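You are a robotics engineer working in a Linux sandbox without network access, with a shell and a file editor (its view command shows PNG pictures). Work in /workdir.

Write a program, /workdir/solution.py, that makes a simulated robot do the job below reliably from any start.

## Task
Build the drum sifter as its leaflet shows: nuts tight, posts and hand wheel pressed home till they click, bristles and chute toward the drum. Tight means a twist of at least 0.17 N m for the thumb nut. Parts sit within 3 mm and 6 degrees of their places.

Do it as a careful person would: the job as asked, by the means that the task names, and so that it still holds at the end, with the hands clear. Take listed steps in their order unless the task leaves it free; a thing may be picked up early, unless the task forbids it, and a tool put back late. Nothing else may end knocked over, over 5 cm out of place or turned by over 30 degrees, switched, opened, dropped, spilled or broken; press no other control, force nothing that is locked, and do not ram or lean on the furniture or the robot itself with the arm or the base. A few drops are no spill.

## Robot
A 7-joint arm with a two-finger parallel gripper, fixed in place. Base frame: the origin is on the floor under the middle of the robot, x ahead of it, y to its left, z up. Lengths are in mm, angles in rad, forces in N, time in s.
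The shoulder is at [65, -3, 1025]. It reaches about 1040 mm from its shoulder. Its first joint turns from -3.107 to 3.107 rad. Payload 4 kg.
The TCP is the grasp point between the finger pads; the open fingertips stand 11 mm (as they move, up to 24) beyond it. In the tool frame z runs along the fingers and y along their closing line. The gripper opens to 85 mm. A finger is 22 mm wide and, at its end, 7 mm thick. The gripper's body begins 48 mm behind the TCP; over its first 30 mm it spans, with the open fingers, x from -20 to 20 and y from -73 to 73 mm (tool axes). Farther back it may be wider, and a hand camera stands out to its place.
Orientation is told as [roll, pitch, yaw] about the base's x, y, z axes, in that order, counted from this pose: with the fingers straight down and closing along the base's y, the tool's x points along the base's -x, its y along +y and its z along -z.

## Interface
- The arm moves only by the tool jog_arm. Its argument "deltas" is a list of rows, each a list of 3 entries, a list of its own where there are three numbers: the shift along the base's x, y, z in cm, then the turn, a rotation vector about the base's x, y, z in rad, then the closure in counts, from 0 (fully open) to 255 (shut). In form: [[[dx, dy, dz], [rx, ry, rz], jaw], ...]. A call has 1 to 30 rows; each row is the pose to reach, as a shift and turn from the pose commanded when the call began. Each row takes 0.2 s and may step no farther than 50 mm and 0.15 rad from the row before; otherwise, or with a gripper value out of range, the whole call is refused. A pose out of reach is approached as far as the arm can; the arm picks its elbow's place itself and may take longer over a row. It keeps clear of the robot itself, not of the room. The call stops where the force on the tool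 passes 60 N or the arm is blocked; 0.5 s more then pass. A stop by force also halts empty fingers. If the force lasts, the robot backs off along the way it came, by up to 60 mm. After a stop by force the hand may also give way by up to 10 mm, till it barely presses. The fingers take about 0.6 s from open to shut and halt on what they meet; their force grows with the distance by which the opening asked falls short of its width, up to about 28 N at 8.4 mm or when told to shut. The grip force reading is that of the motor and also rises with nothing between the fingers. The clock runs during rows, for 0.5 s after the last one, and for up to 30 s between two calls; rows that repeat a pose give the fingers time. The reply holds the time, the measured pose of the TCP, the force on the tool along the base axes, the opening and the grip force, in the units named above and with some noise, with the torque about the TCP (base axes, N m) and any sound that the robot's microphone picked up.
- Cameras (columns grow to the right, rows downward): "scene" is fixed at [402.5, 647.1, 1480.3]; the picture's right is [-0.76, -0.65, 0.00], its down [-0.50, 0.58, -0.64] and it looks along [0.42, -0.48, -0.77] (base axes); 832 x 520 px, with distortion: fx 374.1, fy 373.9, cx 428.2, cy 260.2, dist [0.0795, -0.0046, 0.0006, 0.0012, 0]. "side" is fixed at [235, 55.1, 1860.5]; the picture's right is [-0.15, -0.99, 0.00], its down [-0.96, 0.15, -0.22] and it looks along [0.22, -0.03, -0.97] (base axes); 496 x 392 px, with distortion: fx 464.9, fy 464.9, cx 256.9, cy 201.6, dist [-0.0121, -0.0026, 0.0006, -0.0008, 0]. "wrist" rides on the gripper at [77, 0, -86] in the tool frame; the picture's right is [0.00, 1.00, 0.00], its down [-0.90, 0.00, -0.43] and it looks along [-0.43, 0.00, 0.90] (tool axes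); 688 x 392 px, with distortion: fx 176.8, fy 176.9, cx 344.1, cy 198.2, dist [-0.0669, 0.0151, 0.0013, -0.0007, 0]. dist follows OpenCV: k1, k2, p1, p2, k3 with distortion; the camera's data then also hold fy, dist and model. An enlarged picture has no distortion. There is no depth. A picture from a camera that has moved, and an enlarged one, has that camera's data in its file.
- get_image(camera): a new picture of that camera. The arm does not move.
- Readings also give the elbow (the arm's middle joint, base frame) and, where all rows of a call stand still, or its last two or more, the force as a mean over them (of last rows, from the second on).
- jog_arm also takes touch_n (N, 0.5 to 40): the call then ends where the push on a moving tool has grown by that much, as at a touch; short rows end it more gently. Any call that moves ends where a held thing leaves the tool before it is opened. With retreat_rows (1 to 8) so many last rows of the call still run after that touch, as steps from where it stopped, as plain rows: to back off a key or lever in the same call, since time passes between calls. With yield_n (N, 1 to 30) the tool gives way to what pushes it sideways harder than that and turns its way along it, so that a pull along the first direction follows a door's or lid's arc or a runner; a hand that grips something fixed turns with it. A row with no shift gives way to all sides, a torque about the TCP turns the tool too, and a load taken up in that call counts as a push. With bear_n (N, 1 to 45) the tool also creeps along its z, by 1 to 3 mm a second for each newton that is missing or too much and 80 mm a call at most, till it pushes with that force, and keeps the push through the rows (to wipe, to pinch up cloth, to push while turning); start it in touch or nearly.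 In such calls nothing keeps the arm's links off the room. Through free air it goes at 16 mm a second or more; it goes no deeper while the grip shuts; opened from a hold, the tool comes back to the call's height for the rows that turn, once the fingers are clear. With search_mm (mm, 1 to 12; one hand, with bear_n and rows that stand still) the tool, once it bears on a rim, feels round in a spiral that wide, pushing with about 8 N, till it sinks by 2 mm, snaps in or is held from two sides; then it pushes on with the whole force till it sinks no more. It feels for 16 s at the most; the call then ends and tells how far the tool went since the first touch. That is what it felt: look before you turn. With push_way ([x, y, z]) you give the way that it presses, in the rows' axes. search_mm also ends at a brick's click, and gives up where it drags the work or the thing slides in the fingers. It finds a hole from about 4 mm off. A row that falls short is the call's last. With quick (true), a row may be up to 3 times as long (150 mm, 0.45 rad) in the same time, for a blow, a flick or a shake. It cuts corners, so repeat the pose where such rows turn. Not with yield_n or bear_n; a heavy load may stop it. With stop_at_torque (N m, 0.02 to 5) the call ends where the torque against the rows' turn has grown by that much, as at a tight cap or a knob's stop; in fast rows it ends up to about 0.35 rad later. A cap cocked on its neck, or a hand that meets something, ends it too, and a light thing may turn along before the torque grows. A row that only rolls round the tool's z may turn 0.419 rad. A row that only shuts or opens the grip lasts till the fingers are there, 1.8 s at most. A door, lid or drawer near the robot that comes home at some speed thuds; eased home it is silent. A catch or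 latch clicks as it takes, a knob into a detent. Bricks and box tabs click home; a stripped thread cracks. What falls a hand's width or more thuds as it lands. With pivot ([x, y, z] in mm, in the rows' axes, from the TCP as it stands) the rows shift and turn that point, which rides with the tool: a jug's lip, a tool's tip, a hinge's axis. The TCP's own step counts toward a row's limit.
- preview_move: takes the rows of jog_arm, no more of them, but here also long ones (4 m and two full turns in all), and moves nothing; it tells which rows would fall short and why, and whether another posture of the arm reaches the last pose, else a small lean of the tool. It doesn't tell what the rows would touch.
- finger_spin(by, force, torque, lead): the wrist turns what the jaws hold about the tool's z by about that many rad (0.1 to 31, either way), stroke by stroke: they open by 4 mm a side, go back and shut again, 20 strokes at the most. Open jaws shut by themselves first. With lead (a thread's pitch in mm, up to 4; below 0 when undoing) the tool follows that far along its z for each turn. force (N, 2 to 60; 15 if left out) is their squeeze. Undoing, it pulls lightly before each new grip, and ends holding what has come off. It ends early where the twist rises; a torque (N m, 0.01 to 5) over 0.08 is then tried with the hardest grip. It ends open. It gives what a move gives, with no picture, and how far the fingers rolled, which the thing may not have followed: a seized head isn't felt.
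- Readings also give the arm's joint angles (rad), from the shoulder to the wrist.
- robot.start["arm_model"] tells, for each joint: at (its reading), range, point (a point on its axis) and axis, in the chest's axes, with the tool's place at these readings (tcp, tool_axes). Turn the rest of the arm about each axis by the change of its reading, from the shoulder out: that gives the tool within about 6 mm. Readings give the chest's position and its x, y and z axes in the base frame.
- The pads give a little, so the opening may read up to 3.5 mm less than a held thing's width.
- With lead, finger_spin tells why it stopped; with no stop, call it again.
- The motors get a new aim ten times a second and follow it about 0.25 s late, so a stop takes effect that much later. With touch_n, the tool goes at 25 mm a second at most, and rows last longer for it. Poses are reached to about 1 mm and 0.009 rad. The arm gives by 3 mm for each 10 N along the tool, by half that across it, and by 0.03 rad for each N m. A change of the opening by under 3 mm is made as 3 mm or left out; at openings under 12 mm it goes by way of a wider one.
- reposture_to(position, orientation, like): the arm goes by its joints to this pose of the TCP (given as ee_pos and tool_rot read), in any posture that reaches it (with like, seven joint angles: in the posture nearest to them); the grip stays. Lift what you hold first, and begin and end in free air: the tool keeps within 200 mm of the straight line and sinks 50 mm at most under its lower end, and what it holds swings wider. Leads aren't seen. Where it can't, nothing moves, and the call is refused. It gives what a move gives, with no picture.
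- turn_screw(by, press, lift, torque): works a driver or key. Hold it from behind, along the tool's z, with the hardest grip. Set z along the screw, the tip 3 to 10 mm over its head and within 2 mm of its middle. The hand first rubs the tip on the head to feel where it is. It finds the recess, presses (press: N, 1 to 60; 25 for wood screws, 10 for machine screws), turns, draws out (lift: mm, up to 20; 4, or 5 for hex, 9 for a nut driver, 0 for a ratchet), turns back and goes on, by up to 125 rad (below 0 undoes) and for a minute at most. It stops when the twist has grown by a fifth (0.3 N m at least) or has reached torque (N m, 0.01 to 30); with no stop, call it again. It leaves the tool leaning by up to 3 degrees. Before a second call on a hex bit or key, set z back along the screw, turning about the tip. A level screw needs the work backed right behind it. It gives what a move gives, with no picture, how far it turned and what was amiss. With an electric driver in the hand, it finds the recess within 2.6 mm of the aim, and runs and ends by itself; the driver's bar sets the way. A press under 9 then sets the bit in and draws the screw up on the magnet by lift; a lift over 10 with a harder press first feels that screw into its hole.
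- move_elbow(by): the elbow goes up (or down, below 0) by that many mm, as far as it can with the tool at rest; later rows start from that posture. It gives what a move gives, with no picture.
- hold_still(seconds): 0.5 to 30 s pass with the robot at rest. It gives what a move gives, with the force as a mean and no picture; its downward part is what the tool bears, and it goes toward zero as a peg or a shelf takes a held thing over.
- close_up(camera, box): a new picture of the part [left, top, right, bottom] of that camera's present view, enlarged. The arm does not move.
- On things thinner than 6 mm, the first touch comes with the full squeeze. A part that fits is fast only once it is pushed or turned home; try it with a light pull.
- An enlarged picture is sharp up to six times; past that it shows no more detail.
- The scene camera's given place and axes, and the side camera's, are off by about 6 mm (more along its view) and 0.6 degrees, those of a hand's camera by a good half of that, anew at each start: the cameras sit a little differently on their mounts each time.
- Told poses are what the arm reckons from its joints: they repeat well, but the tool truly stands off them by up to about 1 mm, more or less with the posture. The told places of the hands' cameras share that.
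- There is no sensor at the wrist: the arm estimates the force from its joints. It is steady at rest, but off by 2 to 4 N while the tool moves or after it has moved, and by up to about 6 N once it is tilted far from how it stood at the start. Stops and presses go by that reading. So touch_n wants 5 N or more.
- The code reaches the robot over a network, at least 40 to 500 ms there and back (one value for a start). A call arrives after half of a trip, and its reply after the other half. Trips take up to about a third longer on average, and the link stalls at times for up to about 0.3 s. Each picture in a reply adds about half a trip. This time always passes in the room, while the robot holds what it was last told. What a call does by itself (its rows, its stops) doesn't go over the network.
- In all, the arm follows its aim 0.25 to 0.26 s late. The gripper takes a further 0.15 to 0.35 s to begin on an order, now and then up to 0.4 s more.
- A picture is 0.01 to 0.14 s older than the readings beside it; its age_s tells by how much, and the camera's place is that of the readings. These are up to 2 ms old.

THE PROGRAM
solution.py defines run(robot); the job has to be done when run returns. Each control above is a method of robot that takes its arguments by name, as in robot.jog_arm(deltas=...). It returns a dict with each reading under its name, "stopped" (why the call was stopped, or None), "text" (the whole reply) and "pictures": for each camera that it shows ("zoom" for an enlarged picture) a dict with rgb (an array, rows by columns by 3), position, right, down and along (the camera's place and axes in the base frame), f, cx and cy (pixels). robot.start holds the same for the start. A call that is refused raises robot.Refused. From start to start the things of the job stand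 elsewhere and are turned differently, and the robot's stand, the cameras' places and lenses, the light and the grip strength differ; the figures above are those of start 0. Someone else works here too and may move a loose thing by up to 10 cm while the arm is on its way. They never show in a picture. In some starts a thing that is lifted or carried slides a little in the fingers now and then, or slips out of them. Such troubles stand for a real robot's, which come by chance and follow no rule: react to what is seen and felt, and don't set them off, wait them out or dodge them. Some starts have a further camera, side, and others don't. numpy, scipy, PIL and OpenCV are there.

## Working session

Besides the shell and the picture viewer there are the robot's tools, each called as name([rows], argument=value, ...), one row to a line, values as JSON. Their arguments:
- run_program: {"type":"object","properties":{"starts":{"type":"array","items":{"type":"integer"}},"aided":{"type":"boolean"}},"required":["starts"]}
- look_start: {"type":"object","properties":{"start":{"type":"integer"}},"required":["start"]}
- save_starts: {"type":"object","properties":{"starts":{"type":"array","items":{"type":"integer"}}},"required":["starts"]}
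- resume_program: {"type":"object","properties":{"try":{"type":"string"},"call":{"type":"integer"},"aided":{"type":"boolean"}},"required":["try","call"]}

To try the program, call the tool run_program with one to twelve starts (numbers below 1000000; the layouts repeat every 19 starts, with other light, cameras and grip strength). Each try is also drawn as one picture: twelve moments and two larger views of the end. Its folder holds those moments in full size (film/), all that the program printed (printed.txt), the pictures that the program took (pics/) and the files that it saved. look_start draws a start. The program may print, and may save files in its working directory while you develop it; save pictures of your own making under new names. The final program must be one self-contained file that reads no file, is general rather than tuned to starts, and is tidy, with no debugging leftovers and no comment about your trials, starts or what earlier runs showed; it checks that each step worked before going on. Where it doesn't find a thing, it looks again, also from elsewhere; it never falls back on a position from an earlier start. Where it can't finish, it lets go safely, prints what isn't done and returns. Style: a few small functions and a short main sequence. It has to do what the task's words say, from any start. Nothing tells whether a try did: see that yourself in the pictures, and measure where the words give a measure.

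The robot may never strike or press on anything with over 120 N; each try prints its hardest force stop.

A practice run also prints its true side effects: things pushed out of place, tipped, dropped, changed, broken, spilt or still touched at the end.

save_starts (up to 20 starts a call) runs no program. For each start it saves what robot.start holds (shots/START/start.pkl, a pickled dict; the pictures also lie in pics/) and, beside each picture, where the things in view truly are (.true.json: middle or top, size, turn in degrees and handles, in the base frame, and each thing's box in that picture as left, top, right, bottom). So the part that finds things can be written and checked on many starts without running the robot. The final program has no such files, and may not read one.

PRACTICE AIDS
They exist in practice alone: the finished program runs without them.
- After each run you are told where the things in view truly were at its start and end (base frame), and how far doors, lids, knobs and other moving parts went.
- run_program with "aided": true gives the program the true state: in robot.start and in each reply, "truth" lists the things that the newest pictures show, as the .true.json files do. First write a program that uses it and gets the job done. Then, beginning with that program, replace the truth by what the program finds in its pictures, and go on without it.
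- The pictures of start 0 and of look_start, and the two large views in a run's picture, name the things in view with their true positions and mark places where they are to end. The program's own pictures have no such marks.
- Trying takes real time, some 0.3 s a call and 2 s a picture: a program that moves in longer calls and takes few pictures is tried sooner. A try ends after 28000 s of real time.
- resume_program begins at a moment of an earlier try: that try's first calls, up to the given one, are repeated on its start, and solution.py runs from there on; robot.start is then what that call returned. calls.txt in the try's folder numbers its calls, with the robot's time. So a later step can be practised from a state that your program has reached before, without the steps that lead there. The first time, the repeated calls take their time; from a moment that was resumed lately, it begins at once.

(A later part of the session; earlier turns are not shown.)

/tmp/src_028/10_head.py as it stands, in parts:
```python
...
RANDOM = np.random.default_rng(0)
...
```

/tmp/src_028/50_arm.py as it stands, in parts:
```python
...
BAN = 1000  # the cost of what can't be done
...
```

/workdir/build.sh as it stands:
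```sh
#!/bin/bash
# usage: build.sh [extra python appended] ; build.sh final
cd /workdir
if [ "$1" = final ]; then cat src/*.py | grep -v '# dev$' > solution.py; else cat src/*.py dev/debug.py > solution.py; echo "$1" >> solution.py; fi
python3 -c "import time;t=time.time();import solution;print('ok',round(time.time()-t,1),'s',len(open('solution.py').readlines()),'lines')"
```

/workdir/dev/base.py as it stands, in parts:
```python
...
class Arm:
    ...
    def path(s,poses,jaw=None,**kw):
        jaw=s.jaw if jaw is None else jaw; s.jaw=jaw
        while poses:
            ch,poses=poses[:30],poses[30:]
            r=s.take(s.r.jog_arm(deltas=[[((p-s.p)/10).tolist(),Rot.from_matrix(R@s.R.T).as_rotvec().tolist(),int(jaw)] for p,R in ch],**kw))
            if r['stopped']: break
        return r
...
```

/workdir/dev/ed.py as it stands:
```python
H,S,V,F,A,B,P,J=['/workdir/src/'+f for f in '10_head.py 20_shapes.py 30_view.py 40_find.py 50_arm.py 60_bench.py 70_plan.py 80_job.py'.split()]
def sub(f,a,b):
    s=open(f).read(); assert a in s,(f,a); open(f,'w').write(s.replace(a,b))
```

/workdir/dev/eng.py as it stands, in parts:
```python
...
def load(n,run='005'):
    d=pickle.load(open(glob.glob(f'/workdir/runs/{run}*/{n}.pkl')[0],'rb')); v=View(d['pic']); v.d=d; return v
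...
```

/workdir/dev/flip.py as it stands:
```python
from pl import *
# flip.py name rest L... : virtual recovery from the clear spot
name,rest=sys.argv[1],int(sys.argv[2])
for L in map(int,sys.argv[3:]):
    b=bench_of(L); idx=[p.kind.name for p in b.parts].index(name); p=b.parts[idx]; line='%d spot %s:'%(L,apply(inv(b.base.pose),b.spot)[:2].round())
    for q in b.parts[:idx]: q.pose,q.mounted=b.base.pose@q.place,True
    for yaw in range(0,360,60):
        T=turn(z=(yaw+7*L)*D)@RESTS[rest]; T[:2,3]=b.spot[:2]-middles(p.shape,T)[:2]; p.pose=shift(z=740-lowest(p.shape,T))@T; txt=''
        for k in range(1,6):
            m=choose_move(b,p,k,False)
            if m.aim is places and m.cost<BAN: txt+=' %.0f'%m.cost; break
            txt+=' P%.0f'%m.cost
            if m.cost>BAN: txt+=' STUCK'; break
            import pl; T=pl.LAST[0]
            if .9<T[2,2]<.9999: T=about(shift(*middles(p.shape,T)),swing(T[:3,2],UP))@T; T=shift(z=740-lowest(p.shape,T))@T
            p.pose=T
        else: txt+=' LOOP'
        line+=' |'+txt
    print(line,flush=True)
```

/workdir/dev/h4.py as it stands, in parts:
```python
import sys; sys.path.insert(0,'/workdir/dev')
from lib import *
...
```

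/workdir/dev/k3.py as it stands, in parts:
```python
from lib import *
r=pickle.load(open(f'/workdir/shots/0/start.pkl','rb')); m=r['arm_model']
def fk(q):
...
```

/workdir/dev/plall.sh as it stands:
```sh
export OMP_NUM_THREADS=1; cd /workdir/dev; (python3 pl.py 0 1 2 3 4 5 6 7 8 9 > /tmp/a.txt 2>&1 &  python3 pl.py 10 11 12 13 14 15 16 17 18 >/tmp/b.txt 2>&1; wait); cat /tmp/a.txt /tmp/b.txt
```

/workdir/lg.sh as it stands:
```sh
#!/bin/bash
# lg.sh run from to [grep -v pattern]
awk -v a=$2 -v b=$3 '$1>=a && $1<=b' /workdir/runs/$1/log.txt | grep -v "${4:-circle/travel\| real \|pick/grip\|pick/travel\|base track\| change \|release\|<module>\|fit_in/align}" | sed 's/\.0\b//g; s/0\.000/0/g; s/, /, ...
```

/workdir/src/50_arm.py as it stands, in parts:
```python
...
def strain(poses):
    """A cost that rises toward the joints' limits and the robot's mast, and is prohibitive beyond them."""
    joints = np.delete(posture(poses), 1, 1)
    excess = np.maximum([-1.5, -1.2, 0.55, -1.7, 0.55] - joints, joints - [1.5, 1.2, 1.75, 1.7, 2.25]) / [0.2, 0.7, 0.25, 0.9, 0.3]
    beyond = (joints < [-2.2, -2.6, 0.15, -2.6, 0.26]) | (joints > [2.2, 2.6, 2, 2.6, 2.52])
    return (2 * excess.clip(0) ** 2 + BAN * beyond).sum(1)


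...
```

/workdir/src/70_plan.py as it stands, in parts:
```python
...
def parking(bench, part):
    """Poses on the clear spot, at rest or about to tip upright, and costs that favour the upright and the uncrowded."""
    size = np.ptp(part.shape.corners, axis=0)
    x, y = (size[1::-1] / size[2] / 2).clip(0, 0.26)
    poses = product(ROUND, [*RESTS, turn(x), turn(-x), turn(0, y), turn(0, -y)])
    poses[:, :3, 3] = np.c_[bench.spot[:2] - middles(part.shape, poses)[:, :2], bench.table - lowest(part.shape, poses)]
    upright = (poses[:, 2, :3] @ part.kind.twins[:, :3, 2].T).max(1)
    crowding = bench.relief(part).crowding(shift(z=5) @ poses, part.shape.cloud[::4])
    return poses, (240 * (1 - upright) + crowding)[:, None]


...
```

```bash
cd /workdir && python3 - <<'E'
import pickle
d=pickle.load(open('/workdir/shots/111/start.pkl','rb')); print([j['range'] for j in d['arm_model']['joints']] if 'joints' in d['arm_model'] else d['arm_model'])
import sys; sys.path.insert(0,'/workdir/dev')
from ed import *
sub(A,"""    beyond = (joints < [-2.2, -2.6, 0.15, -2.6, 0.26]) | (joints > [2.2, 2.6, 2, 2.6, 2.52])
    return (2 * excess.clip(0) ** 2 + BAN * beyond).sum(1)""","""    beyond = (joints < [-2.2, -2.6, 0.15, -2.95, 0.26]) | (joints > [2.2, 2.6, 2, 2.95, 2.52])
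    return (2 * excess.clip(0) ** 2 + BAN * beyond).sum(1) + 200 * (abs(joints[:, 3]) - 2.6).clip(0)""")
sub(P,"""    return poses, (240 * (1 - upright) + crowding)[:, None]""","""    return poses, ((1 - upright) * RANDOM.uniform(240, 300, len(poses)) + crowding)[:, None]""")
E
cd dev; export OMP_NUM_THREADS=1; (timeout 500 python3 flip.py stand 4 13 18 16 0 2 5 > /tmp/a.txt 2>&1 & timeout 500 python3 flip.py nut 1 16 13 2 5 >/tmp/b.txt 2>&1; wait); cat /tmp/a.txt /tmp/b.txt
```

```text
{'at': [0.60004, 0.29601, -0.16738, 1.64148, 0.05253, 1.20829, 2.3637], 'range': [[-3.05433, 3.05433], [-2.19911, 2.19911], [-3.05433, 3.05433], [0.03491, 2.53073], [-3.05433, 3.05433], [-2.04204, 2.04204], [-3.05433, 3.05433]], 'point': [[60.0, 0.0, -128.4], [63.0, -4.4, 0.0], [117.3, 25.0, 201.2], [163.5, 64.2, 402.8], [297.9, 205.7, 329.2], [368.3, 275.4, 291.7], [368.2, 275.5, 124.2]], 'axis': [[0.0, 0.0, 1.0], [-0.5647, 0.8253, 0.0], [-0.2407, -0.1647, -0.9565], [-0.6883, 0.7238, 0.0486], [-0.6656, -0.6567, 0.3545], [-0.7025, 0.7117, -0.0005], [-0.0004, 0.0002, 1.0]], 'slides': [False, False, False, False, False, False, False], 'tcp': [368.3, 275.5, -17.8], 'tool_axes': [[-1.0, -0.001, -0.0004], [-0.001, 1.0, -0.0002], [0.0004, -0.0002, -1.0]]}
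13 spot [-100. -185.]: | 66 | 42 | P276 P282 68 | 38 | 57 | 30
18 spot [ -83. -178.]: | 54 | 33 | P259 P268 39 | 35 | 29 | P56 0
16 spot [ -72. -181.]: | 36 | 30 | P276 38 | 39 | 30 | 179
0 spot [ -98. -159.]: | P274 P285 38 | 40 | 42 | P72 0 | 39 | 39
2 spot [ -89. -196.]: | 37 | 39 | 63 | 41 | P292 28 | 41
5 spot [ -96. -169.]: | 40 | 52 | P287 P278 34 | P292 51 | 34 | 52
16 spot [ -72. -181.]: | P401 P36 0 | P383 P39 0 | P389 P37 0 | P388 P37 0 | P402 P37 0 | P369 P37 0
13 spot [-100. -185.]: | P379 P52 2 | P381 P51 3 | P396 P51 2 | P364 P50 2 | P362 P51 2 | P377 P52 4
2 spot [ -89. -196.]: | P394 P65 1 | P390 P64 1 | P393 P59 1 | P400 P66 1 | P391 P64 1 | P401 P60 1
5 spot [ -96. -169.]: | P353 P61 3 | P390 P61 3 | P377 P62 3 | P380 P62 3 | P351 P62 3 | P355 P61 2
```

```bash
cd /workdir && timeout 570 bash dev/plall.sh | cut -c1-420
```

```text
0: | nut P17 1 | nut P8 0 | wheel 25[45,45,48,,up0.00] t 6
1: | keeper 24 | keeper P90[45,30,80,,up0.97] 5 | nut P25[30,30,23] 0 | nut P35[12,30,23,,up0.97] 0 | wheel 21[60,30,48,,up-0.00] t 8
2: | keeper 122[15,15,18,s,up1.00] | keeper P36[30,15,80,,up0.97] 9 | wheel 20[45,52,48,,up-0.00] t 8
3: | nut P14 1 | nut P24[30,30,23] 0 | wheel 23[30,60,48,,up-0.00] t 5
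4: | keeper P20 5 | nut P10 0 | nut P51[33,45,23,,up0.97] 0 | wheel 22[30,60,48,,up-0.00] t 8
5: | short pan 21 | nut P7 3 | wheel P16 20[30,60,48,,up-0.00] t 5
6: | nut P8 1 t 5
7: | wheel 25[45,45,48,,up-0.00] t 4
8: | keeper P60[45,30,80,,up0.97] 11 | nut P11 3 | wheel 22[45,45,48,,up0.00] t 7
9: | keeper 21 | nut P6 3 | nut P16 3 | nut P15[30,30,23] 3 | wheel 22[45,52,48,,up-0.00] t 6
10: | nut P42[45,30,23,,up0.97] 0 | nut P24[30,30,23] 0 | wheel 22[45,45,48,,up-0.00] t 6
11: | keeper 21 | nut P34[45,30,23,,up0.97] 6 t 5
12: | nut P18 2 | nut P20 2 | wheel 27[45,52,48,,up0.00] t 6
13: | nut P18 2 t 5
14: | keeper 21 | nut P23[30,30,23] 0 | wheel 22[45,47,48,,up0.00] | hopper 24[1,30,58] t 5
15: | nut P6 2 | nut P17 2 t 6
16: | keeper 31[30,30,18] t 4
17: | keeper 31[30,30,18] | nut P5 1 | wheel 23[45,45,48,,up-0.00] t 5
18: | keeper 39[30,30,18] | wheel 24[45,52,48,,up-0.00] t 4
```

```bash
cd /workdir && ./build.sh ''
```

```text
ok 2.5 s 1561 lines
```

run_program(starts=[57,60,62,66,67,71])

```text
start 57: the program ran to its end; ended at 1831 s after 614 calls; force stops 0; side effects: none; picture: runs/029_start57/film.png
truly, at the start (base frame, mm): long catch pan middle [416.0, 143.0, 755.0], turned -88.0 degrees; short catch pan middle [380.0, -1.0, 755.0], turned 108.0 degrees; drum stand middle [605.0, 405.0, 799.0], turned -90.0 degrees; axle keeper middle [724.0, 336.0, 746.0], turned 101.0 degrees; drum stand middle [605.0, 355.0, 799.0], turned -90.0 degrees; axle keeper middle [506.0, 329.0, 755.0], turned -12.0 degrees; mesh drum middle [376.0, -233.0, 802.0], turned 176.0 degrees; drum brush middle [552.0, -206.0, 758.0], turned -90.0 degrees; feed hopper middle [406.0, 331.0, 784.0], turned -8.0 degrees; thumb nut middle [430.0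, 452.0, 747.0], turned -25.0 degrees; thumb nut middle [509.0, 398.0, 756.0], turned -110.0 degrees; thumb nut middle [730.0, 419.0, 747.0], turned 61.0 degrees; thumb nut middle [767.0, 240.0, 747.0], turned 94.0 degrees; hand wheel middle [563.0, -371.0, 752.0], turned -48.0 degrees; metal post middle [658.0, -155.0, 824.0], turned -90.0 degrees; metal post middle [658.0, -205.0, 824.0], turned -90.0 degrees
truly, at the end (base frame, mm): long catch pan middle [574.0, 81.0, 773.0], turned 90.0 degrees; short catch pan middle [575.0, -26.0, 773.0], turned -90.0 degrees; drum stand middle [574.0, 165.0, 808.0], turned -90.0 degrees; axle keeper middle [574.0, 165.0, 864.0], turned 90.0 degrees; drum stand middle [575.0, -74.0, 808.0], turned -90.0 degrees; axle keeper middle [574.0, -75.0, 864.0], turned -90.0 degrees; mesh drum middle [575.0, 34.0, 852.0], turned 180.0 degrees; drum brush middle [629.0, 45.0, 905.0], turned -90.0 degrees; feed hopper middle [574.0, 152.0, 907.0], turned -90.0 degrees; thumb nut middle [602.0, 165.0, 877.0], turned -42.0 degrees; thumb nut middle [548.0, 165.0, 877.0], turned -123.0 degrees; thumb nut middle [602.0, -75.0, 877.0], turned -59.0 degrees; thumb nut middle [548.0, -75.0, 877.0], turned -2.0 degrees; hand wheel middle [575.0, -108.0, 852.0], turned 180.0 degrees; metal post middle [643.0, -15.0, 833.0], turned -39.0 degrees; metal post middle [643.0, 105.0, 833.0], turned -39.0 degrees
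robot s 1831 real 2566

start 60: the program ran to its end; ended at 2055 s after 636 calls; force stops 0; side effects: none; picture: runs/029_start60/film.png
truly, at the start (base frame, mm): long catch pan middle [384.0, 230.0, 755.0], turned 128.0 degrees; short catch pan middle [392.0, 93.0, 755.0], turned -97.0 degrees; drum stand middle [605.0, 505.0, 799.0], turned -90.0 degrees; axle keeper middle [420.0, 579.0, 746.0], turned 1.0 degrees; drum stand middle [605.0, 455.0, 799.0], turned -90.0 degrees; axle keeper middle [606.0, 384.0, 755.0], turned -157.0 degrees; mesh drum middle [376.0, -145.0, 802.0], turned 180.0 degrees; drum brush middle [559.0, -103.0, 758.0], turned -88.0 degrees; feed hopper middle [397.0, 402.0, 787.0], turned -2.0 degrees; thumb nut middle [784.0, 458.0, 747.0], turned 146.0 degrees; thumb nut middle [725.0, 418.0, 747.0], turned 113.0 degrees; thumb nut middle [534.0, 449.0, 756.0], turned 81.0 degrees; thumb nut middle [328.0, 399.0, 747.0], turned 114.0 degrees; hand wheel middle [747.0, -289.0, 752.0], turned 38.0 degrees; metal post middle [663.0, -48.0, 824.0], turned -88.0 degrees; metal post middle [665.0, -98.0, 824.0], turned -88.0 degrees
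truly, at the end (base frame, mm): long catch pan middle [575.0, 180.0, 773.0], turned -90.0 degrees; short catch pan middle [576.0, 74.0, 773.0], turned 90.0 degrees; drum stand middle [577.0, 265.0, 808.0], turned -90.0 degrees; axle keeper middle [577.0, 265.0, 864.0], turned -90.0 degrees; drum stand middle [575.0, 24.0, 808.0], turned -90.0 degrees; axle keeper middle [575.0, 25.0, 864.0], turned -91.0 degrees; mesh drum middle [576.0, 135.0, 852.0], turned 180.0 degrees; drum brush middle [630.0, 145.0, 905.0], turned -90.0 degrees; feed hopper middle [577.0, 252.0, 907.0], turned -90.0 degrees; thumb nut middle [548.0, 25.0, 877.0], turned -166.0 degrees; thumb nut middle [603.0, 264.0, 877.0], turned 162.0 degrees; thumb nut middle [549.0, 265.0, 877.0], turned 44.0 degrees; thumb nut middle [602.0, 24.0, 877.0], turned 108.0 degrees; hand wheel middle [576.0, -8.0, 852.0], turned 0.0 degrees; metal post middle [643.0, 84.0, 833.0], turned -74.0 degrees; metal post middle [644.0, 204.0, 833.0], turned 10.0 degrees
robot s 2055 real 2693

start 62: the program ran to its end; ended at 1875 s after 641 calls; force stops 0; side effects: none; picture: runs/029_start62/film.png
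truly, at the start (base frame, mm): long catch pan middle [356.0, 91.0, 755.0], turned 173.0 degrees; short catch pan middle [365.0, -56.0, 755.0], turned -76.0 degrees; drum stand middle [544.0, 341.0, 799.0], turned -93.0 degrees; axle keeper middle [590.0, 459.0, 746.0], turned -63.0 degrees; drum stand middle [541.0, 292.0, 799.0], turned -93.0 degrees; axle keeper middle [443.0, 332.0, 755.0], turned 72.0 degrees; mesh drum middle [344.0, -281.0, 802.0], turned -176.0 degrees; drum brush middle [497.0, -278.0, 758.0], turned -91.0 degrees; feed hopper middle [284.0, 306.0, 784.0], turned -157.0 degrees; thumb nut middle [363.0, 444.0, 747.0], turned 130.0 degrees; thumb nut middle [502.0, 463.0, 747.0], turned -130.0 degrees; thumb nut middle [708.0, 423.0, 747.0], turned 137.0 degrees; thumb nut middle [489.0, 414.0, 747.0], turned 161.0 degrees; hand wheel middle [684.0, -182.0, 752.0], turned 102.0 degrees; metal post middle [603.0, -229.0, 824.0], turned -91.0 degrees; metal post middle [603.0, -279.0, 824.0], turned -91.0 degrees
truly, at the end (base frame, mm): long catch pan middle [526.0, 32.0, 773.0], turned -90.0 degrees; short catch pan middle [526.0, -75.0, 773.0], turned 89.0 degrees; drum stand middle [525.0, 114.0, 808.0], turned -90.0 degrees; axle keeper middle [526.0, -126.0, 864.0], turned -90.0 degrees; drum stand middle [525.0, -126.0, 808.0], turned -90.0 degrees; axle keeper middle [525.0, 114.0, 864.0], turned 90.0 degrees; mesh drum middle [525.0, -17.0, 852.0], turned 180.0 degrees; drum brush middle [580.0, -5.0, 905.0], turned -90.0 degrees; feed hopper middle [526.0, 102.0, 907.0], turned -90.0 degrees; thumb nut middle [552.0, -126.0, 877.0], turned 88.0 degrees; thumb nut middle [553.0, 114.0, 877.0], turned -150.0 degrees; thumb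 nut middle [498.0, -125.0, 877.0], turned 179.0 degrees; thumb nut middle [499.0, 115.0, 877.0], turned 147.0 degrees; hand wheel middle [525.0, -159.0, 852.0], turned 0.0 degrees; metal post middle [586.0, 114.0, 833.0], turned -110.0 degrees; metal post middle [594.0, 54.0, 833.0], turned 23.0 degrees
robot s 1874 real 2668

start 66: the program ran to its end; ended at 2099 s after 650 calls; force stops 0; side effects: none; picture: runs/029_start66/film.png
truly, at the start (base frame, mm): long catch pan middle [327.0, 218.0, 755.0], turned -89.0 degrees; short catch pan middle [336.0, 87.0, 755.0], turned -116.0 degrees; drum stand middle [547.0, 518.0, 799.0], turned -88.0 degrees; axle keeper middle [426.0, 510.0, 755.0], turned 130.0 degrees; drum stand middle [548.0, 468.0, 799.0], turned -88.0 degrees; axle keeper middle [532.0, 345.0, 755.0], turned 106.0 degrees; mesh drum middle [333.0, -141.0, 802.0], turned -175.0 degrees; drum brush middle [768.0, -204.0, 749.0], turned -18.0 degrees; feed hopper middle [287.0, 460.0, 784.0], turned 150.0 degrees; thumb nut middle [476.0, 645.0, 747.0], turned -84.0 degrees; thumb nut middle [578.0, 625.0, 747.0], turned 1.0 degrees; thumb nut middle [399.0, 315.0, 747.0], turned 103.0 degrees; thumb nut middle [702.0, 412.0, 747.0], turned -136.0 degrees; hand wheel middle [561.0, -264.0, 752.0], turned 24.0 degrees; metal post middle [584.0, -52.0, 824.0], turned -89.0 degrees; metal post middle [584.0, -102.0, 824.0], turned -89.0 degrees
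truly, at the end (base frame, mm): long catch pan middle [526.0, 181.0, 773.0], turned 90.0 degrees; short catch pan middle [526.0, 75.0, 773.0], turned 90.0 degrees; drum stand middle [525.0, 265.0, 808.0], turned -90.0 degrees; axle keeper middle [525.0, 25.0, 864.0], turned 90.0 degrees; drum stand middle [526.0, 25.0, 808.0], turned -90.0 degrees; axle keeper middle [526.0, 264.0, 864.0], turned 90.0 degrees; mesh drum middle [526.0, 134.0, 852.0], turned -180.0 degrees; drum brush middle [580.0, 145.0, 905.0], turned -90.0 degrees; feed hopper middle [526.0, 252.0, 907.0], turned -90.0 degrees; thumb nut middle [498.0, 25.0, 877.0], turned 15.0 degrees; thumb nut middle [498.0, 265.0, 877.0], turned 80.0 degrees; thumb nut middle [552.0, 25.0, 877.0], turned 89.0 degrees; thumb nut middle [552.0, 265.0, 877.0], turned 84.0 degrees; hand wheel middle [527.0, -9.0, 852.0], turned -180.0 degrees; metal post middle [593.0, 85.0, 833.0], turned -90.0 degrees; metal post middle [585.0, 265.0, 833.0], turned -155.0 degrees
robot s 2099 real 2624

start 67: the program ran to its end; ended at 2007 s after 642 calls; force stops 0; side effects: none; picture: runs/029_start67/film.png
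truly, at the start (base frame, mm): long catch pan middle [414.0, 204.0, 755.0], turned -92.0 degrees; short catch pan middle [405.0, 95.0, 755.0], turned -90.0 degrees; drum stand middle [627.0, 494.0, 799.0], turned -92.0 degrees; axle keeper middle [493.0, 471.0, 755.0], turned -125.0 degrees; drum stand middle [625.0, 444.0, 799.0], turned -92.0 degrees; axle keeper middle [455.0, 573.0, 746.0], turned 67.0 degrees; mesh drum middle [380.0, -110.0, 802.0], turned -173.0 degrees; drum brush middle [530.0, -152.0, 758.0], turned 92.0 degrees; feed hopper middle [347.0, 441.0, 784.0], turned -155.0 degrees; thumb nut middle [693.0, 607.0, 747.0], turned -96.0 degrees; thumb nut middle [784.0, 390.0, 747.0], turned 106.0 degrees; thumb nut middle [330.0, 314.0, 747.0], turned -59.0 degrees; thumb nut middle [699.0, 231.0, 747.0], turned 14.0 degrees; hand wheel middle [776.0, -148.0, 752.0], turned -12.0 degrees; metal post middle [653.0, -97.0, 824.0], turned -99.0 degrees; metal post middle [645.0, -146.0, 824.0], turned -99.0 degrees
truly, at the end (base frame, mm): long catch pan middle [575.0, 180.0, 773.0], turned -91.0 degrees; short catch pan middle [574.0, 75.0, 773.0], turned 89.0 degrees; drum stand middle [575.0, 264.0, 808.0], turned -91.0 degrees; axle keeper middle [573.0, 24.0, 864.0], turned -91.0 degrees; drum stand middle [572.0, 25.0, 808.0], turned -91.0 degrees; axle keeper middle [576.0, 264.0, 864.0], turned 89.0 degrees; mesh drum middle [574.0, 133.0, 852.0], turned 179.0 degrees; drum brush middle [628.0, 143.0, 905.0], turned -91.0 degrees; feed hopper middle [575.0, 252.0, 907.0], turned -91.0 degrees; thumb nut middle [599.0, 24.0, 877.0], turned 173.0 degrees; thumb nut middle [545.0, 25.0, 877.0], turned 62.0 degrees; thumb nut middle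 [548.0, 265.0, 877.0], turned -89.0 degrees; thumb nut middle [602.0, 264.0, 877.0], turned 1.0 degrees; hand wheel middle [572.0, -9.0, 852.0], turned 179.0 degrees; metal post middle [642.0, 203.0, 833.0], turned -52.0 degrees; metal post middle [641.0, 83.0, 833.0], turned -44.0 degrees
robot s 2007 real 2649

start 71: the program ran to its end; ended at 1936 s after 595 calls; force stops 0; side effects: none; picture: runs/029_start71/film.png
truly, at the start (base frame, mm): long catch pan middle [402.0, 251.0, 755.0], turned 8.0 degrees; short catch pan middle [379.0, 135.0, 755.0], turned -103.0 degrees; drum stand middle [589.0, 521.0, 799.0], turned -87.0 degrees; axle keeper middle [532.0, 593.0, 746.0], turned 121.0 degrees; drum stand middle [592.0, 471.0, 799.0], turned -87.0 degrees; axle keeper middle [688.0, 365.0, 746.0], turned -176.0 degrees; mesh drum middle [383.0, -118.0, 802.0], turned -171.0 degrees; drum brush middle [556.0, -134.0, 758.0], turned -95.0 degrees; feed hopper middle [408.0, 567.0, 761.0], turned -168.0 degrees; thumb nut middle [532.0, 422.0, 756.0], turned -84.0 degrees; thumb nut middle [771.0, 423.0, 747.0], turned 100.0 degrees; thumb nut middle [695.0, 191.0, 747.0], turned 73.0 degrees; thumb nut middle [478.0, 423.0, 756.0], turned -22.0 degrees; hand wheel middle [528.0, -252.0, 761.0], turned 25.0 degrees; metal post middle [666.0, -93.0, 824.0], turned -95.0 degrees; metal post middle [662.0, -143.0, 824.0], turned -95.0 degrees
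truly, at the end (base frame, mm): long catch pan middle [575.0, 182.0, 773.0], turned 89.0 degrees; short catch pan middle [573.0, 75.0, 773.0], turned 90.0 degrees; drum stand middle [575.0, 265.0, 808.0], turned -91.0 degrees; axle keeper middle [574.0, 24.0, 864.0], turned 90.0 degrees; drum stand middle [573.0, 25.0, 808.0], turned -90.0 degrees; axle keeper middle [576.0, 265.0, 864.0], turned -91.0 degrees; mesh drum middle [574.0, 135.0, 852.0], turned 180.0 degrees; drum brush middle [628.0, 145.0, 905.0], turned -90.0 degrees; feed hopper middle [574.0, 252.0, 907.0], turned -90.0 degrees; thumb nut middle [548.0, 265.0, 877.0], turned -108.0 degrees; thumb nut middle [600.0, 24.0, 877.0], turned 8.0 degrees; thumb nut middle [546.0, 25.0, 877.0], turned 49.0 degrees; thumb nut middle [602.0, 264.0, 877.0], turned -33.0 degrees; hand wheel middle [573.0, -8.0, 852.0], turned 180.0 degrees; metal post middle [642.0, 84.0, 833.0], turned -137.0 degrees; metal post middle [515.0, 265.0, 833.0], turned -71.0 degrees
robot s 1936 real 2759
```

```bash
cd /workdir; cp -r src /tmp/src_029; ./sm.sh 029_start57 029_start60 029_start62 029_start66 029_start67 029_start71
```

```text
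== 029_start57  1831 real 2566 cpu 220 MB 776 | robot s 1831 real 2566 
 | 110 long: @ s0 [1.6 -0.3 0.00] | 192 short: @ s0 [0.3 -0.4 0.00] | 244 stand: @ s110 feel s1 [0.2 -0.5 0.00] | 303 stand: @ s1 [0.3 -0.2 0.00] | 365 drum: @ s2 [2.1 -0.1 0.00] | 413 keeper: @ s1 [0.8 0.0 0.00] | 468 keeper: @ s10 feel s1 [0.5 -0.2 0.00] | 520 nut: @ s6 r18 r16 r5! | 737 nut: @ s7 r17 r16 r5! | 953 nut: @ p88 PARK s2 @ trk trk s6 r18 r16 r5! | 1211 nut: @ p81 PARK s3 @ s6 r16 r16 r6! | 1478 wheel: @ p26 picktouch@1499 @ p28 s12 snap feel s1 | 1546 post: @ s2 snap | 1597 post: @ s3 snap | 1643 post: @ s1 snap | 1688 post: @ s2 snap | 1733 brush: @ trk trk s1 [1.0 0.1 0.00] | 1778 hopper: @ s0 [1.0 0.5 0.00]
== 029_start60  2055 real 2693 cpu 223 MB 778 | robot s 2055 real 2693 
 | 135 long: @ s3 feel s-4 [0.5 -0.3 0.01] | 230 short: @ s1 [0.5 -0.2 0.00] | 295 stand: @ s112 feel s2 [1.0 -0.0 0.00] | 369 stand: @ s110 feel s0 [1.1 -0.2 0.00] | 442 drum: @ s3 feel s1 [3.0 0.9 0.01] | 517 keeper: @ s12 feel s1 [0.5 0.8 0.01] | 580 keeper: @ s2 [1.3 1.7 0.14] s2 [1.1 0.6 0.00] | 678 nut: @ s6 r16 r16 r6! | 898 nut: @ p89 PARK s3 @ s8 r16 r16 r7! | 1173 nut: @ p1060 PARK s4 @ trk s7 r18 r16 r5! | 1441 nut: @ s7 r16 r16 r6! | 1669 wheel: @ s16 snap feel s-2 | 1722 post: @ s1 snap | 1777 post: @ trk s4 snap | 1829 post: @ s2 snap | 1880 post: @ s3 snap | 1932 brush: @ trk trk s2 [0.2 0.0 0.00] | 1990 hopper: @ s2 [1.0 1.1 0.00]
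== 029_start62  1874 real 2668 cpu 232 MB 786 | robot s 1874 real 2668 
 | 111 long: @ H4/2 pres s1 [4.0 1.2 0.00] H3/4 s1 [1.5 0.9 0.01] | 228 short: @ s1 [0.9 1.0 0.03] | 280 stand: @ s111 feel s1 [1.2 0.2 0.00] | 344 stand: @ s1 [0.8 0.1 0.00] | 401 drum: @ H0/3 s3 feel s2 [3.4 0.1 0.01] | 460 keeper: @ @ @ s3 feel s1 [1.4 0.5 0.00] | 566 keeper: @ s10 feel s-0 [1.4 1.3 0.00] | 633 nut: @ s12 feel s5 r17 r16 r6! | 853 nut: @ s7 r17 r16 r5! | 1069 nut: @ p84 PARK s3 @ trk s6 r17 r16 r5! | 1321 nut: @ s6 r18 r16 r4! | 1546 wheel: @ p42 s17 snap feel s-1 | 1589 post: @ s1 snap | 1632 post: @ trk s2 snap | 1679 post: @ s2 snap | 1728 post: @ s2 snap | 1772 brush: @ trk trk s0 [1.2 0.7 0.00] | 1820 hopper: @ trk trk s2 [0.8 0.5 0.04]
== 029_start66  2099 real 2624 cpu 236 MB 808 | robot s 2099 real 2624 
 | 132 long: @ H4/3 s-3 [1.2 -0.2 0.01] | 231 short: @ s-1 [0.7 -0.1 0.00] | 289 stand: @ s1 [1.6 0.0 0.00] | 358 stand: @ s-0 [1.3 0.9 0.01] | 425 drum: @ s1 [1.9 0.6 0.00] | 481 keeper: @ s2 [0.6 0.9 0.01] | 542 keeper: @ s-0 [0.6 -0.1 0.01] | 593 nut: @ p1010 PARK s3 @ s7 r15 r16 r7! | 876 nut: @ p66 PARK s4 @ s7 r15 r16 r7! | 1160 nut: @ p74 PARK s4 @ s7 r16 r16 r6! | 1427 nut: @ s6 r17 r16 r5! | 1662 wheel: @ picktouch@1688 @ s19 snap feel s0 | 1741 post: low0.25 wide0.67 @ s2 snap | 1824 post: @ s3 snap | 1880 post: @ s2 snap | 1929 post: @ s3 snap | 1980 brush: @ trk trk s1 [1.1 1.2 0.00] | 2036 hopper: @ s14 feel s1 [1.9 1.3 0.00]
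== 029_start67  2007 real 2649 cpu 229 MB 817 | robot s 2007 real 2649 
 | 126 long: @ s1 [1.0 -0.5 0.00] | 205 short: @ s1 [1.3 -0.2 0.00] | 263 stand: @ s111 feel s17 feel s1 [3.4 0.2 0.01] | 349 stand: @ s-1 [0.9 0.1 0.00] | 413 drum: @ @ H2/3 s-0 [1.5 1.1 0.01] | 490 keeper: @ s11 feel s1 [0.2 0.5 0.01] | 550 keeper: @ s-0 [0.8 0.6 0.01] | 604 nut: @ s6 r15 r16 r7! | 828 nut: @ s6 r16 r16 r6! | 1043 nut: @ p1060 p37 picktouch@1067 @ p1060 p54 picktouch@1097 @ p1060 p53 H12/1 PARK s1 @ trk trk s6 r16 r16 r6! | 1355 nut: @ p1010 PARK s4 @ s7 r15 r16 r7! | 1630 wheel: @ H4/0 s19 snap feel s0 | 1684 post: @ s1 snap | 1737 post: @ s3 snap | 1789 post: @ s1 snap | 1837 post: @ s2 snap | 1885 brush: @ trk H2/2 trk s0 [1.5 0.4 0.00] | 1946 hopper: @ s1 [0.8 0.5 0.02]
== 029_start71  1936 real 2759 cpu 215 MB 859 | robot s 1936 real 2759 
 | 123 long: @ s-0 [1.9 0.0 0.00] | 209 short: @ s1 [0.8 0.3 0.00] | 273 stand: @ s13 feel s0 [1.1 0.5 0.01] | 357 stand: @ s110 feel s-0 [0.2 0.2 0.00] | 422 drum: @ s2 [1.0 1.3 0.01] | 474 keeper: @ s10 feel s-0 [1.4 0.7 0.00] | 536 keeper: @ s0 [0.6 -0.4 0.00] | 589 nut: @ s11 feel s6 r16 r16 r7! | 820 nut: @ s12 feel s5 r16 r16 r6! | 1063 nut: @ trk s6 r17 r16 r5! | 1283 nut: @ p1060 PARK s4 low0.36 @ s11 feel s5 r15 r16 r8! | 1577 wheel: @ s18 snap feel s-0 | 1628 post: @ s3 snap | 1684 post: @ s2 snap | 1733 post: @ s2 snap | 1782 post: @ s2 snap | 1829 brush: @ trk trk s0 [0.4 0.7 0.00] | 1878 hopper: @ trk trk s-0 [1.5 0.3 0.03]
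```

View /workdir/runs/029_start57/film.png

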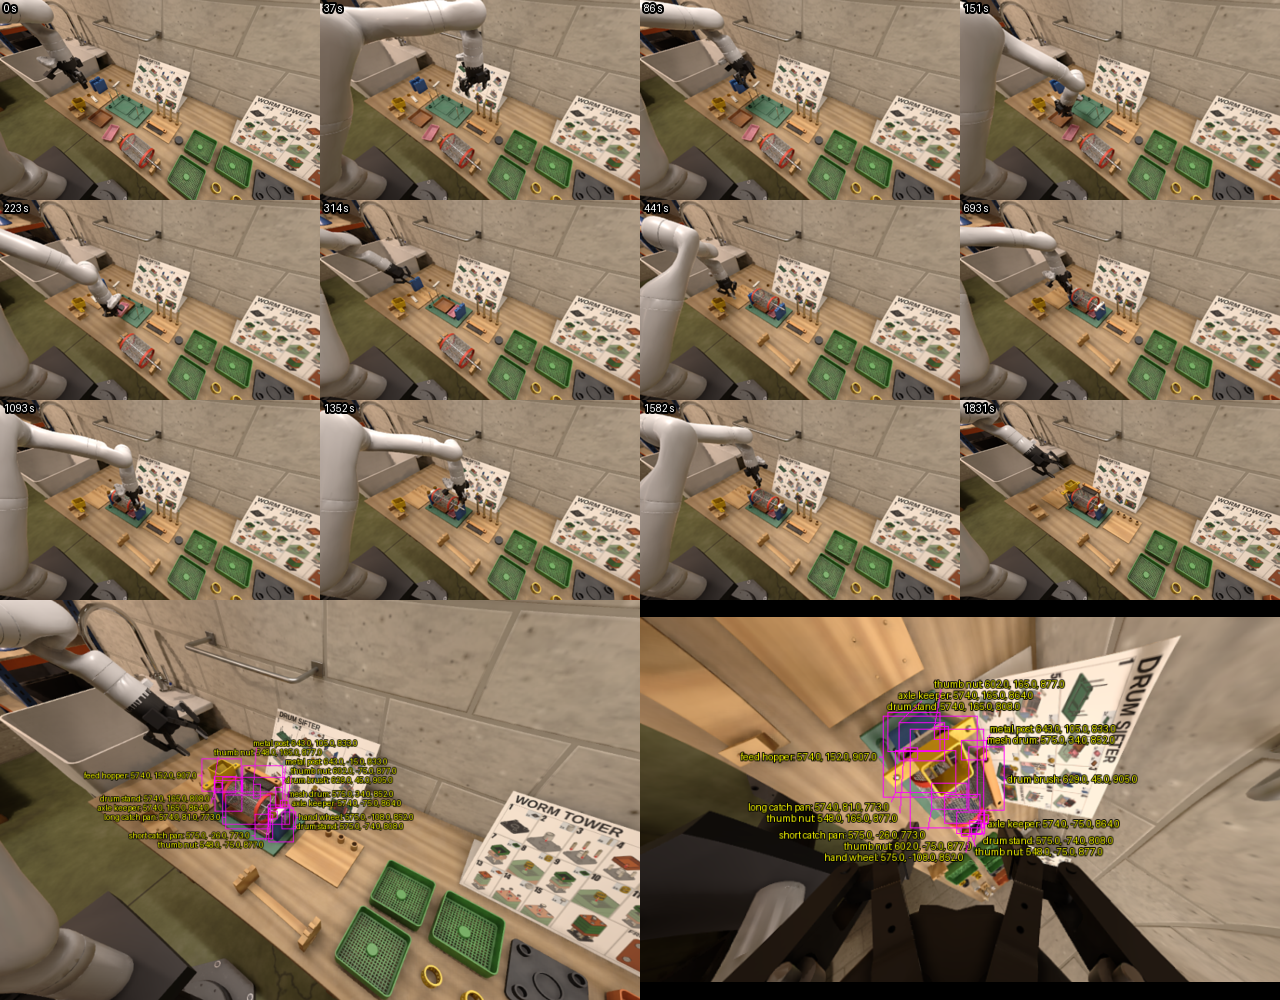

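```bash
cd /workdir && G="circle/travel\| real \|base track\|release/\|pick/grip\|straighten\| change\| goal \|click\|fit_in/align\|_dropping/travel"; ./lg.sh 029_start57 1478 1525 "$G" 170; ./lg.sh 029_start66 1662 1715 "$G" 170; ./lg.sh 029_start67 1043 1140 "$G" 170
```

```text
 1478   . handle/release [601.3,-75.1,948.7] F [3.9,-2.8,-0.5] w 29.6 q [0.1,-0.1,1.2,-0.4] 
 1478 ==== PART wheel <141 0 112 | 0 1.571 0>
 1486 found wheel 66.2 [0.52,0.56] <563.7 -371 739.6 | 0 0 0.490> moved [0.3,-0.4,-0.4] pics [100,101]
 1486 offset wheel 100 263 1.57
 1486 plan 25.8 skew 0 w 48 gc 2 lean [45,45] q [[0.7,1.5,0.9,0.8],[0.6,1.5,-2.4,1.1]]
 1494 found wheel hover [0.49] <562.6 -372.8 740.9 | 0 -0 1.013> moved [-1,-1.8,1.3] pics [102]
 1498   . handle/pick [547.5,-397.5,788.2] F [0,-1.1,4.1] w 60.4 q [0.1,-0.8,1.6,-0.9] 
 1499   . handle/pick [556.4,-389.8,781.7] F [0.4,-1.3,1.7] w 60.4 q [0.1,-0.8,1.5,-0.9] stopped in row 6 TOUCH
 1502   . pick/release [545.2,-405.9,822.2] F [3.1,-1.2,-1.8] w 60.4 q [0.1,-0.8,1.6,-1] 
 1509 found wheel 66.2 [0.42,0.44] <564 -371.1 739.3 | 0 0 0.950> moved [1.3,1.6,-1.6] pics [103,104]
 1509 offset wheel 101 263 1.57
 1509 plan 27.5 skew 0 w 48 gc 0 lean [30,60] q [[0.8,0.8,-1.9,1.4],[0.8,1.7,0.7,1]]
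 1516 found wheel hover [0.74] <563.7 -371.7 740.9 | 0 0 0.425> moved [-0.3,-0.5,1.6] pics [105]
 1519   . handle/pick [546.4,-378.7,790.1] F [-0.2,-0.8,-1.6] w 60.4 q [-0.5,-0.2,0.7,1.5] 
 1520   . handle/pick [558.5,-375.8,770.7] F [-1.3,0.3,0.4] w 60.8 q [-0.5,-0.2,0.7,1.5] 
 1524   . handle [557.4,-374.6,803.4] F [1.5,0.6,-3.6] w 47.1 q [-0.5,-0.2,0.7,1.5] 
 1662   . handle/release [552.3,24.5,950.5] F [1.6,1.4,-4.7] w 30.4 q [0.5,-0.3,1.2,-1.8] 
 1662 ==== PART wheel <141 0 112 | 0 1.571 0>
 1675 found wheel 66.2 [0.51,0.53] <561.2 -263.9 741.2 | -0 -0 2.481> moved [-0.3,-0,3.1] pics [106,107]
 1675 offset wheel 105 255 1.57
 1675 plan 19.9 skew 0 w 48 gc 0 lean [45,52.2] q [[0.7,1.4,-2.4,1.1],[1.1,1,-0.2,1.9]]
 1683 found wheel hover [0.75] <560.6 -265.4 741.6 | 0 -0 1.168> moved [-0.6,-1.6,0.4] pics [108]
 1686   . handle/pick [550.2,-289.9,785.7] F [-1.5,1.1,2.1] w 60.5 q [-0.7,-0,1.3,2] 
 1688   . handle/pick [550.6,-288.3,782.8] F [-0.9,0.9,1.2] w 60.5 q [-0.7,-0,1.2,2] stopped in row 4 TOUCH
 1691   . pick/release [542.4,-307.5,822.8] F [0.6,0.7,-2.5] w 60.5 q [-0.7,-0.1,1.4,2] 
 1699 found wheel 66.2 [0.59,0.62] <561.1 -264.2 740.9 | 0 0 1.139> moved [0.5,1.3,-0.7] pics [109,110]
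 1699 offset wheel 105 255 1.57
 1699 plan 22.9 skew 0 w 48 gc 0 lean [45,52.2] q [[0.6,1.6,-2.4,0.8],[1.1,1,-0.2,1.9]]
 1706 found wheel hover [0.76] <561.3 -265.6 741.5 | -0 0 -1.741> moved [0.2,-1.4,0.6] pics [111]
 1710   . handle/pick [556.7,-291.9,784.5] F [-0.1,-0.4,0.3] w 60.5 q [-0.2,-0.4,1.6,2.3] 
 1712   . handle/pick [560,-275.2,767.2] F [0.1,-0.9,0.3] w 60.5 q [-0.2,-0.4,1.5,2.3] 
 1043   . handle/release [601.4,265.1,946.8] F [-1.8,0.9,0.2] w 29.6 q [0.4,-0.3,1.4,-2.2] 
 1043 ==== PART nut <120 -27 130 | 0 0 0>
 1052 found nut 53.8 [0.71,0.76] <784.4 389.6 739.1 | -0 0 -3.065> moved [-2.5,-0.3,1.8] pics [81,82]
 1052 offset nut 437 -130 0
 1052 plan 1.06e+03 skew 1 w 23 gc 0 lean [0,0] q [[0,1.6,-0.6,0],[-0,1,-1.5,1.6]]
 1052 plan 37.3 skew 0 w 23 gc 4 lean [45,30.1] q [[-0.9,1.1,-1.6,0.5],[-0.7,0.8,-0.6,1.9]]
 1061 found nut hover [0.75] <783.8 389 739.4 | 0 -0 2.703> moved [-0.6,-0.6,0.3] pics [83]
 1065   . handle/pick [753,403.8,783.6] F [-2.7,1.9,1.4] w 35.6 q [-0,0.9,1.1,1.5] 
 1067   . handle/pick [768.7,396.5,768.9] F [0.5,0.2,3.9] w 35.6 q [-0,0.9,1.1,1.6] stopped in row 5 TOUCH
 1070   . pick/release [747.4,406.2,807.9] F [-3.1,-0.1,1.1] w 35.6 q [-0,0.9,1.1,1.5] 
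 1080 found nut 53.8 [0.47,0.48] <784.2 389.3 738.1 | -0 -0 2.660> moved [0.4,0.3,-1.3] pics [84,85]
 1080 offset nut 437 -131 0
 1080 plan 1.06e+03 skew 1 w 23 gc 0 lean [0,0] q [[0,1.6,-0.6,0],[-0,1,1.6,1.6]]
 1080 plan 54.5 skew 0 w 23 gc 4 lean [45,30.1] q [[-0.8,1.1,-1.6,0.4],[-0.7,0.8,-0.6,1.9]]
 1092 found nut hover [0.75] <784.2 388.5 739.1 | 0 -0 -0.479> moved [-0.1,-0.7,1] pics [86]
 1095   . handle/pick [753.5,404.4,783] F [-2.3,-0.2,3.4] w 35.6 q [0.1,0.7,1.1,1.6] 
 1097   . handle/pick [768.6,397,766.8] F [-2.9,0.1,1.5] w 35.6 q [0.1,0.7,1.1,1.6] stopped in row 5 TOUCH
 1100   . pick/release [749.6,406.5,807.6] F [-1.3,-0.7,1.7] w 35.6 q [0.1,0.7,1.1,1.6] 
 1107 found nut 53.8 [0.67,0.74] <783.7 389.6 739.8 | 0 0 -0.460> moved [-0.4,1.1,0.7] pics [87,88]
 1107 offset nut 437 -129 0
 1107 plan 1.06e+03 skew 1 w 23 gc 0 lean [0,0] q [[0,1.6,-0.9,0],[-0,1,1.6,1.6]]
 1107 plan 52.7 skew 0 w 23 gc 4 lean [45,30.1] q [[-0.8,1.1,-1.6,0.5],[-0.7,0.8,-0.6,1.9]]
 1116 found nut hover [0.76] <783.4 389.3 739.7 | 0 0 -0.445> moved [-0.3,-0.4,-0.1] pics [89]
 1119   . handle/pick [752.3,404.9,783.5] F [-1.4,-0.7,1.7] w 35.6 q [0.1,0.8,1.1,1.6] 
 1121   . handle/pick [768.5,395.6,767.9] F [-3,0,3.4] w 35.6 q [0.1,0.8,1,1.6] 
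 1124   . handle [768.5,395.6,802.7] F [-2,-0.9,-0.9] w 22.8 q [0.1,0.8,1.1,1.6] 
 1124 path 21 h [40,40,51,62,62,58,86,87,90,90,46] xy [[-248,207],[-274,-42],[-57,-160]]
 1130 hold 4 0.30/0.30 <-6.9 -0.8 9.5 | -0.002 -0.018 0.015> pic 90
 1132   . park/present [400.7,227.5,788.8] F [-2.5,-2,3.6] w 22.8 q [0.2,0.6,1,0.6] 
 1137   . park/advance [400.5,227.2,767.3] F [-1.4,-0.7,4.1] w 22.8 q [0.2,0.6,1,0.6] stopped in row 17 TOUCH
 1137 short 1.45
 1139   . handle/release [390.3,244.1,809] F [-1,-2,-0.1] w 29.6 q [0.2,0.6,1.1,0.6] 
```

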